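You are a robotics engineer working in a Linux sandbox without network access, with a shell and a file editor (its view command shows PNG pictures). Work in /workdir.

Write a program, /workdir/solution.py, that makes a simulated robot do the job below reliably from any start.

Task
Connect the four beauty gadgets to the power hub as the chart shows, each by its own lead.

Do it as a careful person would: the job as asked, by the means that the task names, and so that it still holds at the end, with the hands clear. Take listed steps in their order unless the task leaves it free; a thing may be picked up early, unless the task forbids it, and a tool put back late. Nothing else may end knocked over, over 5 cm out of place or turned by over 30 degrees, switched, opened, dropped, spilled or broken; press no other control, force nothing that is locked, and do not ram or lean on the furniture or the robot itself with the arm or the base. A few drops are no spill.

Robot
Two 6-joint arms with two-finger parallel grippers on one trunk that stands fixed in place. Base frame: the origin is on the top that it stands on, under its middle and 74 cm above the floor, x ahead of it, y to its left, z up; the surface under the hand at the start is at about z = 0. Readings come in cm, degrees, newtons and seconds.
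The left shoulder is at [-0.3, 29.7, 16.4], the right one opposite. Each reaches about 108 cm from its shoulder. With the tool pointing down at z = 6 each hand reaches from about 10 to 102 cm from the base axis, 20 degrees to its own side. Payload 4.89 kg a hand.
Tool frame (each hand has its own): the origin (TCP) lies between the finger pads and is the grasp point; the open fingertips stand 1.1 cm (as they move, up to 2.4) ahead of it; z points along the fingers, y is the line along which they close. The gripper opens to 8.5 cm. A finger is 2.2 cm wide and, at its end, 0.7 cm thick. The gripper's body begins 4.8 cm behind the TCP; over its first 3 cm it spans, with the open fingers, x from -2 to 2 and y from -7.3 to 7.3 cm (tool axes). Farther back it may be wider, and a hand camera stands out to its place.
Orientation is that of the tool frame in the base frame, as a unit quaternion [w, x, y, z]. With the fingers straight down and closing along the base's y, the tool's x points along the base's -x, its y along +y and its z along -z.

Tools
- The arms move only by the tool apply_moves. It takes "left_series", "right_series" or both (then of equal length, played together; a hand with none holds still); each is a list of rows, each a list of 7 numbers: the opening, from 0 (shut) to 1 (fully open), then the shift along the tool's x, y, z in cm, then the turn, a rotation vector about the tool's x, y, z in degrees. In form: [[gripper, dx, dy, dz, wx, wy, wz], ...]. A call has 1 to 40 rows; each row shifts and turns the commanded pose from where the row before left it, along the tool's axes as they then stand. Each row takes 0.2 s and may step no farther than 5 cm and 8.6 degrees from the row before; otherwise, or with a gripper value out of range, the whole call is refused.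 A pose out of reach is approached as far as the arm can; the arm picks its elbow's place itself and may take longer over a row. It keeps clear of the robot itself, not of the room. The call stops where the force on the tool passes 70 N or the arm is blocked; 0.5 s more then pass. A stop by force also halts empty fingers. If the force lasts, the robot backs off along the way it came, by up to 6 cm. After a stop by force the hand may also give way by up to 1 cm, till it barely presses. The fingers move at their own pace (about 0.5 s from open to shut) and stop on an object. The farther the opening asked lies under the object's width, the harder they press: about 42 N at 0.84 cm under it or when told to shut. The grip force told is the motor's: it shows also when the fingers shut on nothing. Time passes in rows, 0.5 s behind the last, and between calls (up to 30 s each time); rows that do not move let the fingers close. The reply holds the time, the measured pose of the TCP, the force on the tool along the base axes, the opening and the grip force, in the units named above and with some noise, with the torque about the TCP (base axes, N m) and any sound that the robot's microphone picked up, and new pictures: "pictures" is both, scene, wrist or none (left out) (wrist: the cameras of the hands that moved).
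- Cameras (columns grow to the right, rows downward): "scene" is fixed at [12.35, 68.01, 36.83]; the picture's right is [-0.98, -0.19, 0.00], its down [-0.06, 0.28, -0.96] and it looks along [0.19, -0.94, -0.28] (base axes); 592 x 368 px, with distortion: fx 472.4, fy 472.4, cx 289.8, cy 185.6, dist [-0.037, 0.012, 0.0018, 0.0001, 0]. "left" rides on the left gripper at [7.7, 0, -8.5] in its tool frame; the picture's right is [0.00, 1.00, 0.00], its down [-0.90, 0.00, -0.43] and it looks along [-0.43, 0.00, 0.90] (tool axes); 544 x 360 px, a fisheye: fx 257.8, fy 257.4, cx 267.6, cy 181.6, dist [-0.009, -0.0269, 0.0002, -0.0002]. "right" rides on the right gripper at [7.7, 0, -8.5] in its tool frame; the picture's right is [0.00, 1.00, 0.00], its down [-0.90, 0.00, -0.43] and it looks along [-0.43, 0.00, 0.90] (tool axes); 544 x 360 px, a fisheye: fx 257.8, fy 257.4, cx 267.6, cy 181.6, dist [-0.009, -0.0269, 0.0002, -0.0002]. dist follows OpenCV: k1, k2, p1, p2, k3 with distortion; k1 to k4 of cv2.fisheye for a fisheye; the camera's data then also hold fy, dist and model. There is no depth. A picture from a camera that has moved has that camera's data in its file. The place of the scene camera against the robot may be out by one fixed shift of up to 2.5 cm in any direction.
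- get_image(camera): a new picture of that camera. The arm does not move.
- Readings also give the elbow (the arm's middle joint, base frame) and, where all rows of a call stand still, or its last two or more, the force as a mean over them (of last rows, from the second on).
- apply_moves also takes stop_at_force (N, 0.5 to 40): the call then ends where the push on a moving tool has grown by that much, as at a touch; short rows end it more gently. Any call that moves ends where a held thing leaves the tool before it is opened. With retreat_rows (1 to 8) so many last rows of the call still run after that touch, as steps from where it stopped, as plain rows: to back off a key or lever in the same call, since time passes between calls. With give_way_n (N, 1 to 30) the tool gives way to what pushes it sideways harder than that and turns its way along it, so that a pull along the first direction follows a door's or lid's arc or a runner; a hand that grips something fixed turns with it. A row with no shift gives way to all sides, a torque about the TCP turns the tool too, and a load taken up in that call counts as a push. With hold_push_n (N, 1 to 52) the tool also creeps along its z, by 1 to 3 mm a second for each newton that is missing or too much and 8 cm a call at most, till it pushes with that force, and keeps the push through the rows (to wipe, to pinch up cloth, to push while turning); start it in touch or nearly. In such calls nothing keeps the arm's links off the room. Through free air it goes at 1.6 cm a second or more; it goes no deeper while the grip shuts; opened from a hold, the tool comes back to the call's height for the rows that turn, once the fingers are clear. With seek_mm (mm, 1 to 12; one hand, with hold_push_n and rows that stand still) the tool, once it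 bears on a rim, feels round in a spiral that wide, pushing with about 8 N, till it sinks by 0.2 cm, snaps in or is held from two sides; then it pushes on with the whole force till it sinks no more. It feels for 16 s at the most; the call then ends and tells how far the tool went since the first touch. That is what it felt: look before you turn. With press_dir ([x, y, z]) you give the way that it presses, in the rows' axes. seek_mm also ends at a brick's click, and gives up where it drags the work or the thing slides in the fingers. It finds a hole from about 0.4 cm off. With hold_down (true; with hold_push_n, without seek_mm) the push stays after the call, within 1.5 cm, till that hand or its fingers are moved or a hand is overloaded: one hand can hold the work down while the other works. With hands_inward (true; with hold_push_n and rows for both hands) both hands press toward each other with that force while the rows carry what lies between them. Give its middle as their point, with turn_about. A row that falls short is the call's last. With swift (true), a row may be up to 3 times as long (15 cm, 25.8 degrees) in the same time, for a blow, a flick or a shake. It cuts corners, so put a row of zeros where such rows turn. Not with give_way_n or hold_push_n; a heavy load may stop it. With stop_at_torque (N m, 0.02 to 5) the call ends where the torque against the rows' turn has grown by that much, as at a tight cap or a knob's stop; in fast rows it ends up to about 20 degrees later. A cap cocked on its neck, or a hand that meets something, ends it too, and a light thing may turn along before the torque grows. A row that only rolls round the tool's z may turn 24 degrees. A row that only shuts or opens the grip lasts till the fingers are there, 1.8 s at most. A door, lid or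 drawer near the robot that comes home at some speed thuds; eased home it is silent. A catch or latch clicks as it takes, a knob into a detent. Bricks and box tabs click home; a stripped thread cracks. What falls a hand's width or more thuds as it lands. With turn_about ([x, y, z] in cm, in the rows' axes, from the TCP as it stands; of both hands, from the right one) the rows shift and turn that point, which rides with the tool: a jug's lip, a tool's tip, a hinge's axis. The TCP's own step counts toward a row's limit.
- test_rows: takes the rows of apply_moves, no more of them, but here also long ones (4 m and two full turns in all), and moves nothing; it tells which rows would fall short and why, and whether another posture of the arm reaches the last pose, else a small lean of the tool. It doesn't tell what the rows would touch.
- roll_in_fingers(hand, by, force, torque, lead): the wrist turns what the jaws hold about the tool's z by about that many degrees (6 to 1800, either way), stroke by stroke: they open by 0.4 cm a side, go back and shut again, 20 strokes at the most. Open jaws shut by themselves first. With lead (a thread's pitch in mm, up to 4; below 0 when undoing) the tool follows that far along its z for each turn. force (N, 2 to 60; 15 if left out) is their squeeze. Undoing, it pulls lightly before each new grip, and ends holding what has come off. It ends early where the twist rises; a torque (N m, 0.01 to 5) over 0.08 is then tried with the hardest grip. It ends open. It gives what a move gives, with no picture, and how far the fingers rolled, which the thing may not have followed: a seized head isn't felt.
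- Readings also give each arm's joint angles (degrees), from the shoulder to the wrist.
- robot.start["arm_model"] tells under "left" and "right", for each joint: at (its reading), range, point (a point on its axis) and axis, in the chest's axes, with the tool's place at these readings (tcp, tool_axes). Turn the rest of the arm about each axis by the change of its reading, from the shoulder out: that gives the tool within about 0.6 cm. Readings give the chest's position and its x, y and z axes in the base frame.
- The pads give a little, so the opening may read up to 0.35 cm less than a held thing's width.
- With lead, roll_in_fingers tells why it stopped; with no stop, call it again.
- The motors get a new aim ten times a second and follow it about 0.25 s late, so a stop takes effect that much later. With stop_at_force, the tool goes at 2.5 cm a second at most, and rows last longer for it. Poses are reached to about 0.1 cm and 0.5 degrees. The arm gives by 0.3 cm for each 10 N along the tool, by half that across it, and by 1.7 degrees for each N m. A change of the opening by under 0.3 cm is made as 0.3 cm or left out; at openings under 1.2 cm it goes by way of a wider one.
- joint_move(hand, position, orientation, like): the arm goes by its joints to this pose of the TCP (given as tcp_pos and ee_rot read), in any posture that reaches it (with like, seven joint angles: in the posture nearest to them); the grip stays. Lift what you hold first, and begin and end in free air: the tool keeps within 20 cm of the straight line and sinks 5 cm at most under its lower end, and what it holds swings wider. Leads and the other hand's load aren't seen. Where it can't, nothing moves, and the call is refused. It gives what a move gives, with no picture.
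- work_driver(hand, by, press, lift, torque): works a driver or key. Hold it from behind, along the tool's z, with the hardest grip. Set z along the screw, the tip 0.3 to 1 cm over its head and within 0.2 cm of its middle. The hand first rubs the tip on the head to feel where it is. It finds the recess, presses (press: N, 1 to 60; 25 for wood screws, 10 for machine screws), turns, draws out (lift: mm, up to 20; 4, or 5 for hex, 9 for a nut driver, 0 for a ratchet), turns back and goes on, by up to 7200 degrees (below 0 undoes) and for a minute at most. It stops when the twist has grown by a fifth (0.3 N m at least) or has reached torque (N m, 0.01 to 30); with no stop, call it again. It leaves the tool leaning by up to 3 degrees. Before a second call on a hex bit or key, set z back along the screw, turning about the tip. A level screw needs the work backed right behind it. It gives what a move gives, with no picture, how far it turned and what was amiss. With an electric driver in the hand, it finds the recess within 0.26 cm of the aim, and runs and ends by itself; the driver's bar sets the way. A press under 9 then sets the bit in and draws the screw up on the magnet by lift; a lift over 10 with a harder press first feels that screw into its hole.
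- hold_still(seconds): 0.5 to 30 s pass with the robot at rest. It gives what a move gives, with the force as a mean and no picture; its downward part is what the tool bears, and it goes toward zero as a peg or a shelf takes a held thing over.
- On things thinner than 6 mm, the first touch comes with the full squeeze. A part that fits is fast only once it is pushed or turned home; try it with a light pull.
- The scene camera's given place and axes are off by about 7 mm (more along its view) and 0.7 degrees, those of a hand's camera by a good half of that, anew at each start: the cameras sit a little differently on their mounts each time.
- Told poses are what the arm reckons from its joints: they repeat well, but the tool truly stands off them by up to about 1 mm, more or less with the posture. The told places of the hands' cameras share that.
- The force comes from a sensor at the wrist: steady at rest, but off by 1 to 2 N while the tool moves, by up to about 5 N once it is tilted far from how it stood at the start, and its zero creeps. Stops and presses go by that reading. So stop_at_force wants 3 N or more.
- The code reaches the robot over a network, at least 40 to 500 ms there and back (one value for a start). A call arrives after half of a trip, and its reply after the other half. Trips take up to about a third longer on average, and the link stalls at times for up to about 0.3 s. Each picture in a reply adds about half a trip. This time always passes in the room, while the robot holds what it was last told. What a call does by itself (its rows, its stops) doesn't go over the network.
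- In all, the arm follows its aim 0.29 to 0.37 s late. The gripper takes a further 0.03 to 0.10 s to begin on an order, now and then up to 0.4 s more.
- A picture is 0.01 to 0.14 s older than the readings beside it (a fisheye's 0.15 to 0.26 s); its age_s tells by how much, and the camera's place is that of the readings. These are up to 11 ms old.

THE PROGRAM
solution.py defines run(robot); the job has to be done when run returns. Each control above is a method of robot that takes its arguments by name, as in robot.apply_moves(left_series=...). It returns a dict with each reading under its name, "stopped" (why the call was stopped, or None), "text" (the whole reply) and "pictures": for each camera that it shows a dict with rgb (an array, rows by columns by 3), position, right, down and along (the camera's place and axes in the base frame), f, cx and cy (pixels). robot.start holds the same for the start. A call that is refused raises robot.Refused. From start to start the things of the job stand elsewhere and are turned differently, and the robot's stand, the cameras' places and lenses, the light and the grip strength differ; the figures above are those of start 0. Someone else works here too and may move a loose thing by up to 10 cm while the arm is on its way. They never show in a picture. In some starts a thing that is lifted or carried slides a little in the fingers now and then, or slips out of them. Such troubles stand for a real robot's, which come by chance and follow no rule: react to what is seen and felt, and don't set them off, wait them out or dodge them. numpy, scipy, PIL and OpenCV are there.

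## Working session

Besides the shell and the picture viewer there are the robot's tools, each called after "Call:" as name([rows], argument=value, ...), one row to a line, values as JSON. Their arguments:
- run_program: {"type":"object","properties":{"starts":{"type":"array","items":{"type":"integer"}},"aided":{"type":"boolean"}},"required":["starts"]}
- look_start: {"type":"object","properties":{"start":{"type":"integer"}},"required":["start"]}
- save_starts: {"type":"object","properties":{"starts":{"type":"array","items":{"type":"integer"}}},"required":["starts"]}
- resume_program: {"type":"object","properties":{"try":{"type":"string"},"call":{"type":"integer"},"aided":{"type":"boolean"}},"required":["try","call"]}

Start 0 reads:
time_s: 0.0
left_tcp_pos: [47.16, 5.86, 29.33]
left_ee_rot: [-0.001, -0.002, 1.0, 0.0]
left_wrist_force: [0.0, 0.0, 0.0]
left_moment: [0.0, 0.0, 0.0]
left_width: 8.52
left_grasp_force: 0.1
left_joint angles: [27.1, 5.8, 0.0, 91.8, 97.5, 90.0, 27.3]
left_elbow: [9.5, 39.42, 58.68]
right_tcp_pos: [54.93, -39.09, 27.47]
right_ee_rot: [0.0, -0.001, 1.0, -0.001]
right_wrist_force: [0.0, 0.0, 0.0]
right_moment: [0.0, 0.0, 0.0]
right_width: 8.52
right_grasp_force: 0.1
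right_joint angles: [-12.4, -1.9, 0.0, 102.5, 100.6, 90.1, -12.5]
right_elbow: [4.77, -41.01, 58.89]
chest position: [0.0, -0.0, 16.41]
chest axes: [[1.0, 0.0004, 0.0], [-0.0004, 1.0, 0.0], [0.0, 0.0, 1.0]]
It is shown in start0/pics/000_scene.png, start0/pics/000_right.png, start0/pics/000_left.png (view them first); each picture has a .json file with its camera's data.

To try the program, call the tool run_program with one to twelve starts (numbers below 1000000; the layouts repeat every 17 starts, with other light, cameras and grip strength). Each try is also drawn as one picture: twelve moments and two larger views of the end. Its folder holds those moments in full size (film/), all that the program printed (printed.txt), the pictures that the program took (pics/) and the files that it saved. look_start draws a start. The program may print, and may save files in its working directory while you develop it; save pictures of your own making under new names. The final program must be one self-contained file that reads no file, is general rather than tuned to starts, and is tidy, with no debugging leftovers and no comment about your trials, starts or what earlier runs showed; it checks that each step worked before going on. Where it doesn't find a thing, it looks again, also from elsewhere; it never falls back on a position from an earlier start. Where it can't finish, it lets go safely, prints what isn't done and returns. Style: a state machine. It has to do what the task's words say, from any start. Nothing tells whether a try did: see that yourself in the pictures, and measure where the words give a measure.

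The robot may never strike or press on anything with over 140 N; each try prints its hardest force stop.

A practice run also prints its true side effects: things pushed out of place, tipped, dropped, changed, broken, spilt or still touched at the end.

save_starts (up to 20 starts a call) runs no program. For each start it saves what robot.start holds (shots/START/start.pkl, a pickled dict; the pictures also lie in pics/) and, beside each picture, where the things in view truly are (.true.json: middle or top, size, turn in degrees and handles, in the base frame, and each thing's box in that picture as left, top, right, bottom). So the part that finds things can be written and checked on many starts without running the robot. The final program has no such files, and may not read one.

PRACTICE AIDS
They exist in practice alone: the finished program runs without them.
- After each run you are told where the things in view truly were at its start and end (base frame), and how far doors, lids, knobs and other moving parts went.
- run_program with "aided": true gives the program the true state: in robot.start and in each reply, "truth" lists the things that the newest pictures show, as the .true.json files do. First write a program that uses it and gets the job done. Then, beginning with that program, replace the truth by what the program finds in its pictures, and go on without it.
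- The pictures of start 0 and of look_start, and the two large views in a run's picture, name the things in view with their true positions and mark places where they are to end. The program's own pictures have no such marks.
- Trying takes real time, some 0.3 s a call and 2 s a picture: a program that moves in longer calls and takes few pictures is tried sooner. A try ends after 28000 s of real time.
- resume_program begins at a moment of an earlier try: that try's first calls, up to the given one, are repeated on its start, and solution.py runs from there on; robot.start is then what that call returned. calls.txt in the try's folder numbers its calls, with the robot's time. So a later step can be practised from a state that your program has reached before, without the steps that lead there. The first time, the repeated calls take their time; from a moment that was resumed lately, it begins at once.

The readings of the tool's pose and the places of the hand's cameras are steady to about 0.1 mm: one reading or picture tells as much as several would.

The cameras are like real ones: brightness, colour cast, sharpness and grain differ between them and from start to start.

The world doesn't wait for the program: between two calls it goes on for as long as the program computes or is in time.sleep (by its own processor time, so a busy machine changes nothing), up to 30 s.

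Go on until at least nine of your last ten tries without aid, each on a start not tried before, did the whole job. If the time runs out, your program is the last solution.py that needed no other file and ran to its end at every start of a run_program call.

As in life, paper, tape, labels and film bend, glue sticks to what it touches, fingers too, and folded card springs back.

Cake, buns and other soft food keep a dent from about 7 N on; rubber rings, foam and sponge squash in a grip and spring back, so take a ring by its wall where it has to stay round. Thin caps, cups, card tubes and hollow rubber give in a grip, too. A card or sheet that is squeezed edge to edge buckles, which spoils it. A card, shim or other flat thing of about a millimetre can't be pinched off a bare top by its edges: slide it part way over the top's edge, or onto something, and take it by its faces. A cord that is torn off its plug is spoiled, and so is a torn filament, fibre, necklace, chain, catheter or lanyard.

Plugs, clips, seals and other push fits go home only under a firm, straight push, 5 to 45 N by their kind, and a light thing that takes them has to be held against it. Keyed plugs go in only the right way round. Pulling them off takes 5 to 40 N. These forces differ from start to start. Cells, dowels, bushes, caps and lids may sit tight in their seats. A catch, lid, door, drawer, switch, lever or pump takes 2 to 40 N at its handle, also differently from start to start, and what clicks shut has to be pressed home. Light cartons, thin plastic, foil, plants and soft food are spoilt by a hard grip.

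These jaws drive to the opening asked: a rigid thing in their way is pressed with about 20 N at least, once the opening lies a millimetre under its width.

```bash
cd /workdir; ls -laR . | head -50; cat start0/pics/*.json; nproc; free -g; python3 -c "import cv2, scipy, numpy; print(cv2.__version__, scipy.__version__, numpy.__version__)"; pip list 2>/dev/null
```

```text
.:
total 16
drwxr-xr-x  4 agent agent 4096 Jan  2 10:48 .
drwxr-xr-x 22 root  root  4096 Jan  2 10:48 ..
drwxr-xr-x  2 agent agent 4096 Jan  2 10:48 pics
drwxr-xr-x  3 agent agent 4096 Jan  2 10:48 start0

./pics:
total 8
drwxr-xr-x 2 agent agent 4096 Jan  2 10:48 .
drwxr-xr-x 4 agent agent 4096 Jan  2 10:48 ..

./start0:
total 12
drwxr-xr-x 3 agent agent 4096 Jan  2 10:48 .
drwxr-xr-x 4 agent agent 4096 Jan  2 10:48 ..
drwxr-xr-x 2 agent agent 4096 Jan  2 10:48 pics

./start0/pics:
total 864
drwxr-xr-x 2 agent agent   4096 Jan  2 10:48 .
drwxr-xr-x 3 agent agent   4096 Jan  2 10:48 ..
-rw-r--r-- 1 agent agent    267 Jan  1  1970 000_left.json
-rw-r--r-- 1 agent agent 260287 Jan  1  1970 000_left.png
-rw-r--r-- 1 agent agent    272 Jan  1  1970 000_right.json
-rw-r--r-- 1 agent agent 253125 Jan  1  1970 000_right.png
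-rw-r--r-- 1 agent agent    272 Jan  1  1970 000_scene.json
-rw-r--r-- 1 agent agent 344120 Jan  1  1970 000_scene.png
{"position": [39.46, 5.86, 37.86], "right": [-0.0032, 1.0, -0.0014], "down": [0.9033, 0.0035, 0.429], "along": [0.429, 0.0001, -0.9033], "f": 257.8, "cx": 267.6, "cy": 181.6, "fy": 257.4, "dist": [-0.009, -0.0269, 0.0002, -0.0002], "model": "fisheye", "age_s": 0.208}{"position": [47.32, -39.08, 35.83], "right": [-0.0009, 1.0, -0.0038], "down": [0.9026, 0.0025, 0.4304], "along": [0.4304, -0.0031, -0.9026], "f": 257.8, "cx": 267.6, "cy": 181.6, "fy": 257.4, "dist": [-0.009, -0.0269, 0.0002, -0.0002], "model": "fisheye", "age_s": 0.235}{"position": [12.35, 68.01, 36.83], "right": [-0.9809, -0.1946, 0.0], "down": [-0.0554, 0.2795, -0.9585], "along": [0.1865, -0.9402, -0.2849], "f": 472.4, "cx": 289.8, "cy": 185.6, "fy": 472.4, "dist": [-0.037, 0.012, 0.0018, 0.0001, 0], "model": "radial", "age_s": 0.069}2
               total        used        free      shared  buff/cache   available
Mem:               3           0           3           0           0           3
Swap:              0           0           0
4.12.0 1.16.1 2.3.5
```

View /workdir/start0/pics/000_scene.png

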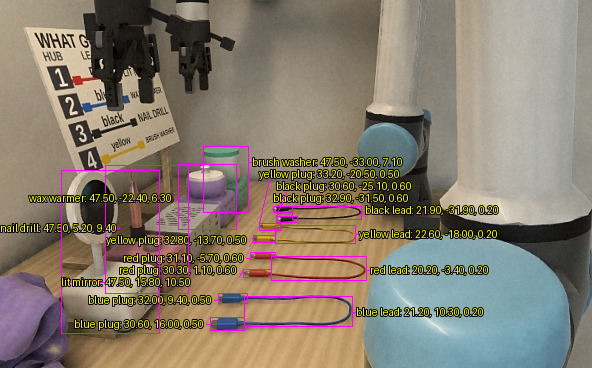

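View /workdir/start0/pics/000_left.png

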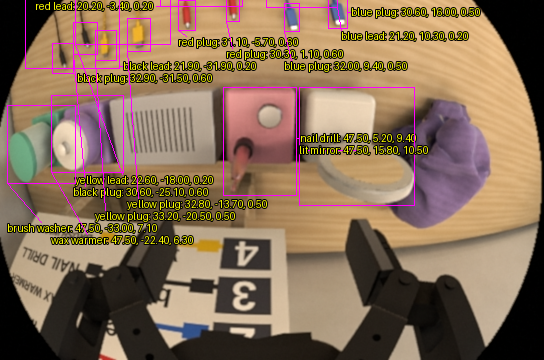

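View /workdir/start0/pics/000_right.png

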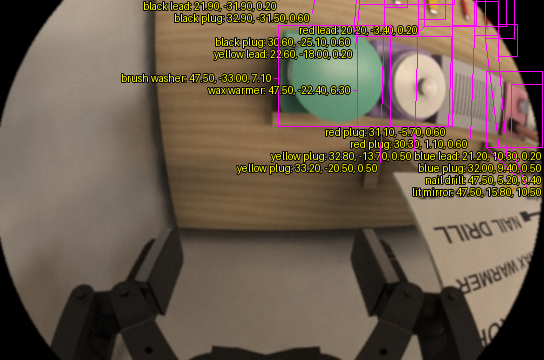

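Call:
save_starts(starts=[0,1,2,3,4,5,6,7,8,9,10,11,12,13,14,15,16])

```text
shots/0: start.pkl, pics/000_scene.true.json, pics/000_right.true.json, pics/000_left.true.json
shots/1: start.pkl, pics/000_scene.true.json, pics/000_right.true.json, pics/000_left.true.json
shots/2: start.pkl, pics/000_scene.true.json, pics/000_right.true.json, pics/000_left.true.json
shots/3: start.pkl, pics/000_scene.true.json, pics/000_right.true.json, pics/000_left.true.json
shots/4: start.pkl, pics/000_scene.true.json, pics/000_right.true.json, pics/000_left.true.json
shots/5: start.pkl, pics/000_scene.true.json, pics/000_right.true.json, pics/000_left.true.json
shots/6: start.pkl, pics/000_scene.true.json, pics/000_right.true.json, pics/000_left.true.json
shots/7: start.pkl, pics/000_scene.true.json, pics/000_right.true.json, pics/000_left.true.json
shots/8: start.pkl, pics/000_scene.true.json, pics/000_right.true.json, pics/000_left.true.json
shots/9: start.pkl, pics/000_scene.true.json, pics/000_right.true.json, pics/000_left.true.json
shots/10: start.pkl, pics/000_scene.true.json, pics/000_right.true.json, pics/000_left.true.json
shots/11: start.pkl, pics/000_scene.true.json, pics/000_right.true.json, pics/000_left.true.json
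shots/12: start.pkl, pics/000_scene.true.json, pics/000_right.true.json, pics/000_left.true.json
shots/13: start.pkl, pics/000_scene.true.json, pics/000_right.true.json, pics/000_left.true.json
shots/14: start.pkl, pics/000_scene.true.json, pics/000_right.true.json, pics/000_left.true.json
shots/15: start.pkl, pics/000_scene.true.json, pics/000_right.true.json, pics/000_left.true.json
shots/16: start.pkl, pics/000_scene.true.json, pics/000_right.true.json, pics/000_left.true.json
```

```bash
cd /workdir; ls -R shots/0; cat shots/0/pics/000_scene.true.json; echo; cat shots/0/pics/000_left.true.json; python3 -c "
import pickle
d=pickle.load(open('shots/0/start.pkl','rb'))
for k,v in d.items():
    if k!='pictures': print(k, v)
    else:
        for c,p in v.items(): print(c, {a:b for a,b in p.items() if a!='rgb'})
"
```

```text
shots/0:
pics
start.pkl

shots/0/pics:
000_left.json
000_left.png
000_left.true.json
000_right.json
000_right.png
000_right.true.json
000_scene.json
000_scene.png
000_scene.true.json
{"time_s": 0.0, "things": [{"name": "red lead", "centre": [20.2, -3.4, 0.2], "corners": [[13.8, -1.9, 0.2], [14.0, -5.9, 0.2], [29.0, -5.9, 0.6], [28.2, 0.9, 0.6]], "top_z": 0.6, "box": [271, 256, 366, 280]}, {"name": "red plug", "centre": [31.1, -5.7, 0.6], "size": [1.2, 1.2, 4.6], "yaw": -84.0, "tilt": 90, "foot_top_z": [0.0, 1.2], "box": [250, 252, 275, 259]}, {"name": "red plug", "centre": [30.3, 1.1, 0.6], "size": [1.2, 1.2, 4.6], "yaw": -84.0, "tilt": 90, "foot_top_z": [0.0, 1.2], "box": [243, 269, 271, 277]}, {"name": "blue lead", "centre": [21.2, 10.3, 0.2], "corners": [[15.1, 11.7, 0.2], [15.5, 6.7, 0.2], [30.1, 8.9, 0.4], [28.6, 15.6, 0.5]], "top_z": 0.5, "box": [244, 296, 352, 326]}, {"name": "blue plug", "centre": [30.6, 16.0, 0.5], "size": [1.8, 1.0, 4.5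], "yaw": -77.0, "tilt": 90, "foot_top_z": [0.0, 1.0], "box": [210, 317, 244, 330]}, {"name": "blue plug", "centre": [32.0, 9.4, 0.5], "size": [1.4, 0.9, 4.2], "yaw": -77.0, "tilt": 90, "foot_top_z": [0.0, 0.9], "box": [218, 293, 247, 303]}, {"name": "black lead", "centre": [21.9, -31.9, 0.2], "corners": [[15.3, -32.0, 0.2], [17.5, -36.5, 0.2], [31.0, -32.2, 0.6], [28.6, -25.8, 0.6]], "top_z": 0.6, "box": [292, 206, 361, 219]}, {"name": "black plug", "centre": [32.9, -31.5, 0.6], "size": [1.2, 1.2, 4.6], "yaw": -70.0, "tilt": 90, "foot_top_z": [0.0, 1.2], "box": [273, 206, 292, 212]}, {"name": "black plug", "centre": [30.6, -25.1, 0.6], "size": [1.2, 1.2, 4.6], "yaw": -70.0, "tilt": 90, "foot_top_z": [0.0, 1.2], "box": [276, 216, 297, 222]}, {"name": "yellow lead", "centre": [22.6, -18.0, 0.2], "corners": [[16.2, -16.3, 0.2], [16.4, -20.8, 0.2], [31.3, -20.7, 0.4], [30.7, -13.9, 0.5]], "top_z": 0.5, "box": [275, 225, 355, 243]}, {"name": "yellow plug", "centre": [32.8, -13.7, 0.5], "size": [1.8, 1.0, 4.5], "yaw": -85.0, "tilt": 90, "foot_top_z": [0.0, 1.0], "box": [253, 235, 275, 242]}, {"name": "yellow plug", "centre": [33.2, -20.5, 0.5], "size": [1.4, 0.9, 4.2], "yaw": -85.0, "tilt": 90, "foot_top_z": [0.0, 0.9], "box": [259, 223, 280, 230]}, {"name": "brush washer", "centre": [47.5, -33.0, 7.1], "size": [9.2, 10.0, 14.2], "yaw": -90.0, "tilt": 0, "foot_top_z": [0.0, 14.2], "box": [203, 146, 248, 212]}, {"name": "nail drill", "centre": [47.5, 5.2, 9.4], "size": [8.8, 10.0, 18.8], "yaw": -90.0, "tilt": 0, "foot_top_z": [0.0, 18.8], "box": [105, 165, 188, 293]}, {"name": "lit mirror", "centre": [47.5, 15.8, 10.5], "size": [9.8, 10.0, 20.9], "yaw": -90.0, "tilt": 0, "foot_top_z": [0.0, 20.9], "box": [61, 170, 159, 333]}, {"name": "wax warmer", "centre": [47.5, -22.4, 6.3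], "size": [9.2, 10.0, 12.5], "yaw": -90.0, "tilt": 0, "foot_top_z": [0.0, 12.5], "box": [178, 164, 236, 229]}]}
{"time_s": 0.0, "things": [{"name": "red lead", "centre": [20.2, -3.4, 0.2], "corners": [[13.8, -1.9, 0.2], [14.0, -5.9, 0.2], [29.0, -5.9, 0.6], [28.2, 0.9, 0.6]], "top_z": 0.6, "box": [160, -80, 242, 6]}, {"name": "red plug", "centre": [31.1, -5.7, 0.6], "size": [1.2, 1.2, 4.6], "yaw": -84.0, "tilt": 90, "foot_top_z": [0.0, 1.2], "box": [178, 0, 195, 30]}, {"name": "red plug", "centre": [30.3, 1.1, 0.6], "size": [1.2, 1.2, 4.6], "yaw": -84.0, "tilt": 90, "foot_top_z": [0.0, 1.2], "box": [226, -8, 239, 21]}, {"name": "blue lead", "centre": [21.2, 10.3, 0.2], "corners": [[15.1, 11.7, 0.2], [15.5, 6.7, 0.2], [30.1, 8.9, 0.4], [28.6, 15.6, 0.5]], "top_z": 0.5, "box": [266, -75, 337, 7]}, {"name": "blue plug", "centre": [30.6, 16.0, 0.5], "size": [1.8, 1.0, 4.5], "yaw": -77.0, "tilt": 90, "foot_top_z": [0.0, 1.0], "box": [328, -3, 347, 28]}, {"name": "blue plug", "centre": [32.0, 9.4, 0.5], "size": [1.4, 0.9, 4.2], "yaw": -77.0, "tilt": 90, "foot_top_z": [0.0, 0.9], "box": [284, 3, 299, 31]}, {"name": "black lead", "centre": [21.9, -31.9, 0.2], "corners": [[15.3, -32.0, 0.2], [17.5, -36.5, 0.2], [31.0, -32.2, 0.6], [28.6, -25.8, 0.6]], "top_z": 0.6, "box": [25, -44, 119, 68]}, {"name": "black plug", "centre": [32.9, -31.5, 0.6], "size": [1.2, 1.2, 4.6], "yaw": -70.0, "tilt": 90, "foot_top_z": [0.0, 1.2], "box": [52, 43, 73, 73]}, {"name": "black plug", "centre": [30.6, -25.1, 0.6], "size": [1.2, 1.2, 4.6], "yaw": -70.0, "tilt": 90, "foot_top_z": [0.0, 1.2], "box": [73, 22, 97, 54]}, {"name": "yellow lead", "centre": [22.6, -18.0, 0.2], "corners": [[16.2, -16.3, 0.2], [16.4, -20.8, 0.2], [31.3, -20.7, 0.4], [30.7, -13.9, 0.5]], "top_z": 0.5, "box": [75, -59, 170,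 44]}, {"name": "yellow plug", "centre": [32.8, -13.7, 0.5], "size": [1.8, 1.0, 4.5], "yaw": -85.0, "tilt": 90, "foot_top_z": [0.0, 1.0], "box": [127, 18, 150, 51]}, {"name": "yellow plug", "centre": [33.2, -20.5, 0.5], "size": [1.4, 0.9, 4.2], "yaw": -85.0, "tilt": 90, "foot_top_z": [0.0, 0.9], "box": [95, 30, 116, 60]}, {"name": "brush washer", "centre": [47.5, -33.0, 7.1], "size": [9.2, 10.0, 14.2], "yaw": -90.0, "tilt": 0, "foot_top_z": [0.0, 14.2], "box": [7, 105, 75, 183]}, {"name": "nail drill", "centre": [47.5, 5.2, 9.4], "size": [8.8, 10.0, 18.8], "yaw": -90.0, "tilt": 0, "foot_top_z": [0.0, 18.8], "box": [223, 87, 296, 195]}, {"name": "lit mirror", "centre": [47.5, 15.8, 10.5], "size": [9.8, 10.0, 20.9], "yaw": -90.0, "tilt": 0, "foot_top_z": [0.0, 20.9], "box": [299, 87, 414, 205]}, {"name": "wax warmer", "centre": [47.5, -22.4, 6.3], "size": [9.2, 10.0, 12.5], "yaw": -90.0, "tilt": 0, "foot_top_z": [0.0, 12.5], "box": [51, 95, 123, 172]}]}stopped None
text time_s: 0.0
left_tcp_pos: [47.16, 5.86, 29.33]
left_ee_rot: [-0.001, -0.002, 1.0, 0.0]
left_wrist_force: [0.0, 0.0, 0.0]
left_moment: [0.0, 0.0, 0.0]
left_width: 8.52
left_grasp_force: 0.1
left_joint angles: [27.1, 5.8, 0.0, 91.8, 97.5, 90.0, 27.3]
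left_elbow: [9.5, 39.42, 58.68]
right_tcp_pos: [54.93, -39.09, 27.47]
right_ee_rot: [0.0, -0.001, 1.0, -0.001]
right_wrist_force: [0.0, 0.0, 0.0]
right_moment: [0.0, 0.0, 0.0]
right_width: 8.52
right_grasp_force: 0.1
right_joint angles: [-12.4, -1.9, 0.0, 102.5, 100.6, 90.1, -12.5]
right_elbow: [4.77, -41.01, 58.89]
chest position: [0.0, -0.0, 16.41]
chest axes: [[1.0, 0.0004, 0.0], [-0.0004, 1.0, 0.0], [0.0, 0.0, 1.0]]
time_s 0.0
left_tcp_pos [47.16, 5.86, 29.33]
left_ee_rot [-0.001, -0.002, 1.0, 0.0]
left_wrist_force [0.0, 0.0, 0.0]
left_moment [0.0, 0.0, 0.0]
left_width 8.52
left_grasp_force 0.1
left_joint angles [27.1, 5.8, 0.0, 91.8, 97.5, 90.0, 27.3]
left_elbow [9.5, 39.42, 58.68]
right_tcp_pos [54.93, -39.09, 27.47]
right_ee_rot [0.0, -0.001, 1.0, -0.001]
right_wrist_force [0.0, 0.0, 0.0]
right_moment [0.0, 0.0, 0.0]
right_width 8.52
right_grasp_force 0.1
right_joint angles [-12.4, -1.9, 0.0, 102.5, 100.6, 90.1, -12.5]
right_elbow [4.77, -41.01, 58.89]
chest position [0.0, -0.0, 16.41]
chest axes [[1.0, 0.0004, 0.0], [-0.0004, 1.0, 0.0], [0.0, 0.0, 1.0]]
scene {'position': array([12.35, 68.01, 36.83]), 'right': array([-0.9809, -0.1946,  0.    ]), 'down': array([-0.0554,  0.2795, -0.9585]), 'along': array([ 0.1865, -0.9402, -0.2849]), 'f': 472.4, 'cx': 289.8, 'cy': 185.6, 'fy': 472.4, 'dist': array([-0.037 ,  0.012 ,  0.0018,  0.0001,  0.    ]), 'model': 'radial', 'age_s': 0.069}
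right {'position': array([ 47.32, -39.08,  35.83]), 'right': array([-9.0e-04,  1.0e+00, -3.8e-03]), 'down': array([0.9026, 0.0025, 0.4304]), 'along': array([ 0.4304, -0.0031, -0.9026]), 'f': 257.8, 'cx': 267.6, 'cy': 181.6, 'fy': 257.4, 'dist': array([-0.009 , -0.0269,  0.0002, -0.0002]), 'model': 'fisheye', 'age_s': 0.235}
left {'position': array([39.46,  5.86, 37.86]), 'right': array([-0.0032,  1.    , -0.0014]), 'down': array([0.9033, 0.0035, 0.429 ]), 'along': array([ 4.290e-01,  1.000e-04, -9.033e-01]), 'f': 257.8, 'cx': 267.6, 'cy': 181.6, 'fy': 257.4, 'dist': array([-0.009 , -0.0269,  0.0002, -0.0002]), 'model': 'fisheye', 'age_s': 0.208}
arm_model {'left': {'at': [27.13, 5.76, 0.0, 91.77, 97.45, 89.98, 27.3], 'range': [[-170.0, 170.0], [-95.0, 112.0], [0.0, 0.0], [2.0, 164.0], [-66.0, 273.0], [-170.0, 170.0], [-175.0, 175.0]], 'point': [[6.0, 42.0, 0.0], [-0.29, 29.72, 0.0], [-0.29, 29.72, 0.0], [9.48, 39.43, 42.29], [44.06, 21.71, 37.16], [38.27, 10.41, 37.16], [47.16, 5.85, 27.14]], 'axis': [[0.0, 0.0, -1.0], [0.456, 0.89, 0.0], [0.0, 0.0, 0.0], [0.456, 0.89, 0.0], [-0.456, -0.89, 0.0], [0.89, -0.456, -0.0013], [0.0013, -0.0002, 1.0]], 'slides': [False, False, False, False, False, False, False], 'tcp': [47.14, 5.85, 12.94], 'tool_axes': [[-1.0, -0.0029, 0.0013], [-0.0029, 1.0, 0.0002], [-0.0013, 0.0002, -1.0]]}, 'right': {'at': [-12.43, -1.88, 0.0, 102.47, 100.64, 90.12, -12.49], 'range': [[-170.0, 170.0], [-95.0, 112.0], [0.0, 0.0], [2.0, 164.0], [-66.0, 273.0], [-170.0, 170.0], [-175.0, 175.0]], 'point': [[6.0, -42.0, 0.0], [8.97, -28.52, 0.0], [8.97, -28.52, 0.0], [4.79, -41.02, 42.48], [42.42, -49.31, 35.27], [45.15, -36.91, 35.27], [54.92, -39.08, 25.28]], 'axis': [[0.0, 0.0, 1.0], [0.2152, 0.9766, 0.0], [0.0, 0.0, 0.0], [0.2152, 0.9766, 0.0], [-0.2152, -0.9766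, 0.0], [-0.9766, 0.2152, -0.0007], [0.0002, -0.0023, -1.0]], 'slides': [False, False, False, False, False, False, False], 'tcp': [54.93, -39.11, 11.08], 'tool_axes': [[-1.0, -0.0011, -0.0002], [-0.0011, 1.0, -0.0023], [0.0002, -0.0023, -1.0]]}}
```

```bash
cd /workdir; mkdir -p view; python3 -c "
import cv2, numpy as np
for name in ['scene','left','right']:
  for part,(a,b) in enumerate([(0,9),(9,17)]):
    ims=[]
    for i in range(a,b):
        im=cv2.imread(f'shots/{i}/pics/000_{name}.png'); im=cv2.resize(im,(592,368)); cv2.putText(im,str(i),(5,25),0,0.8,(0,0,255),2); ims.append(im)
    while len(ims)<9: ims.append(np.zeros_like(ims[0]))
    cv2.imwrite(f'view/{name}{part}.png',np.vstack([np.hstack(ims[r*3:r*3+3]) for r in range(3)]))
"
```

```text
(no output)
```

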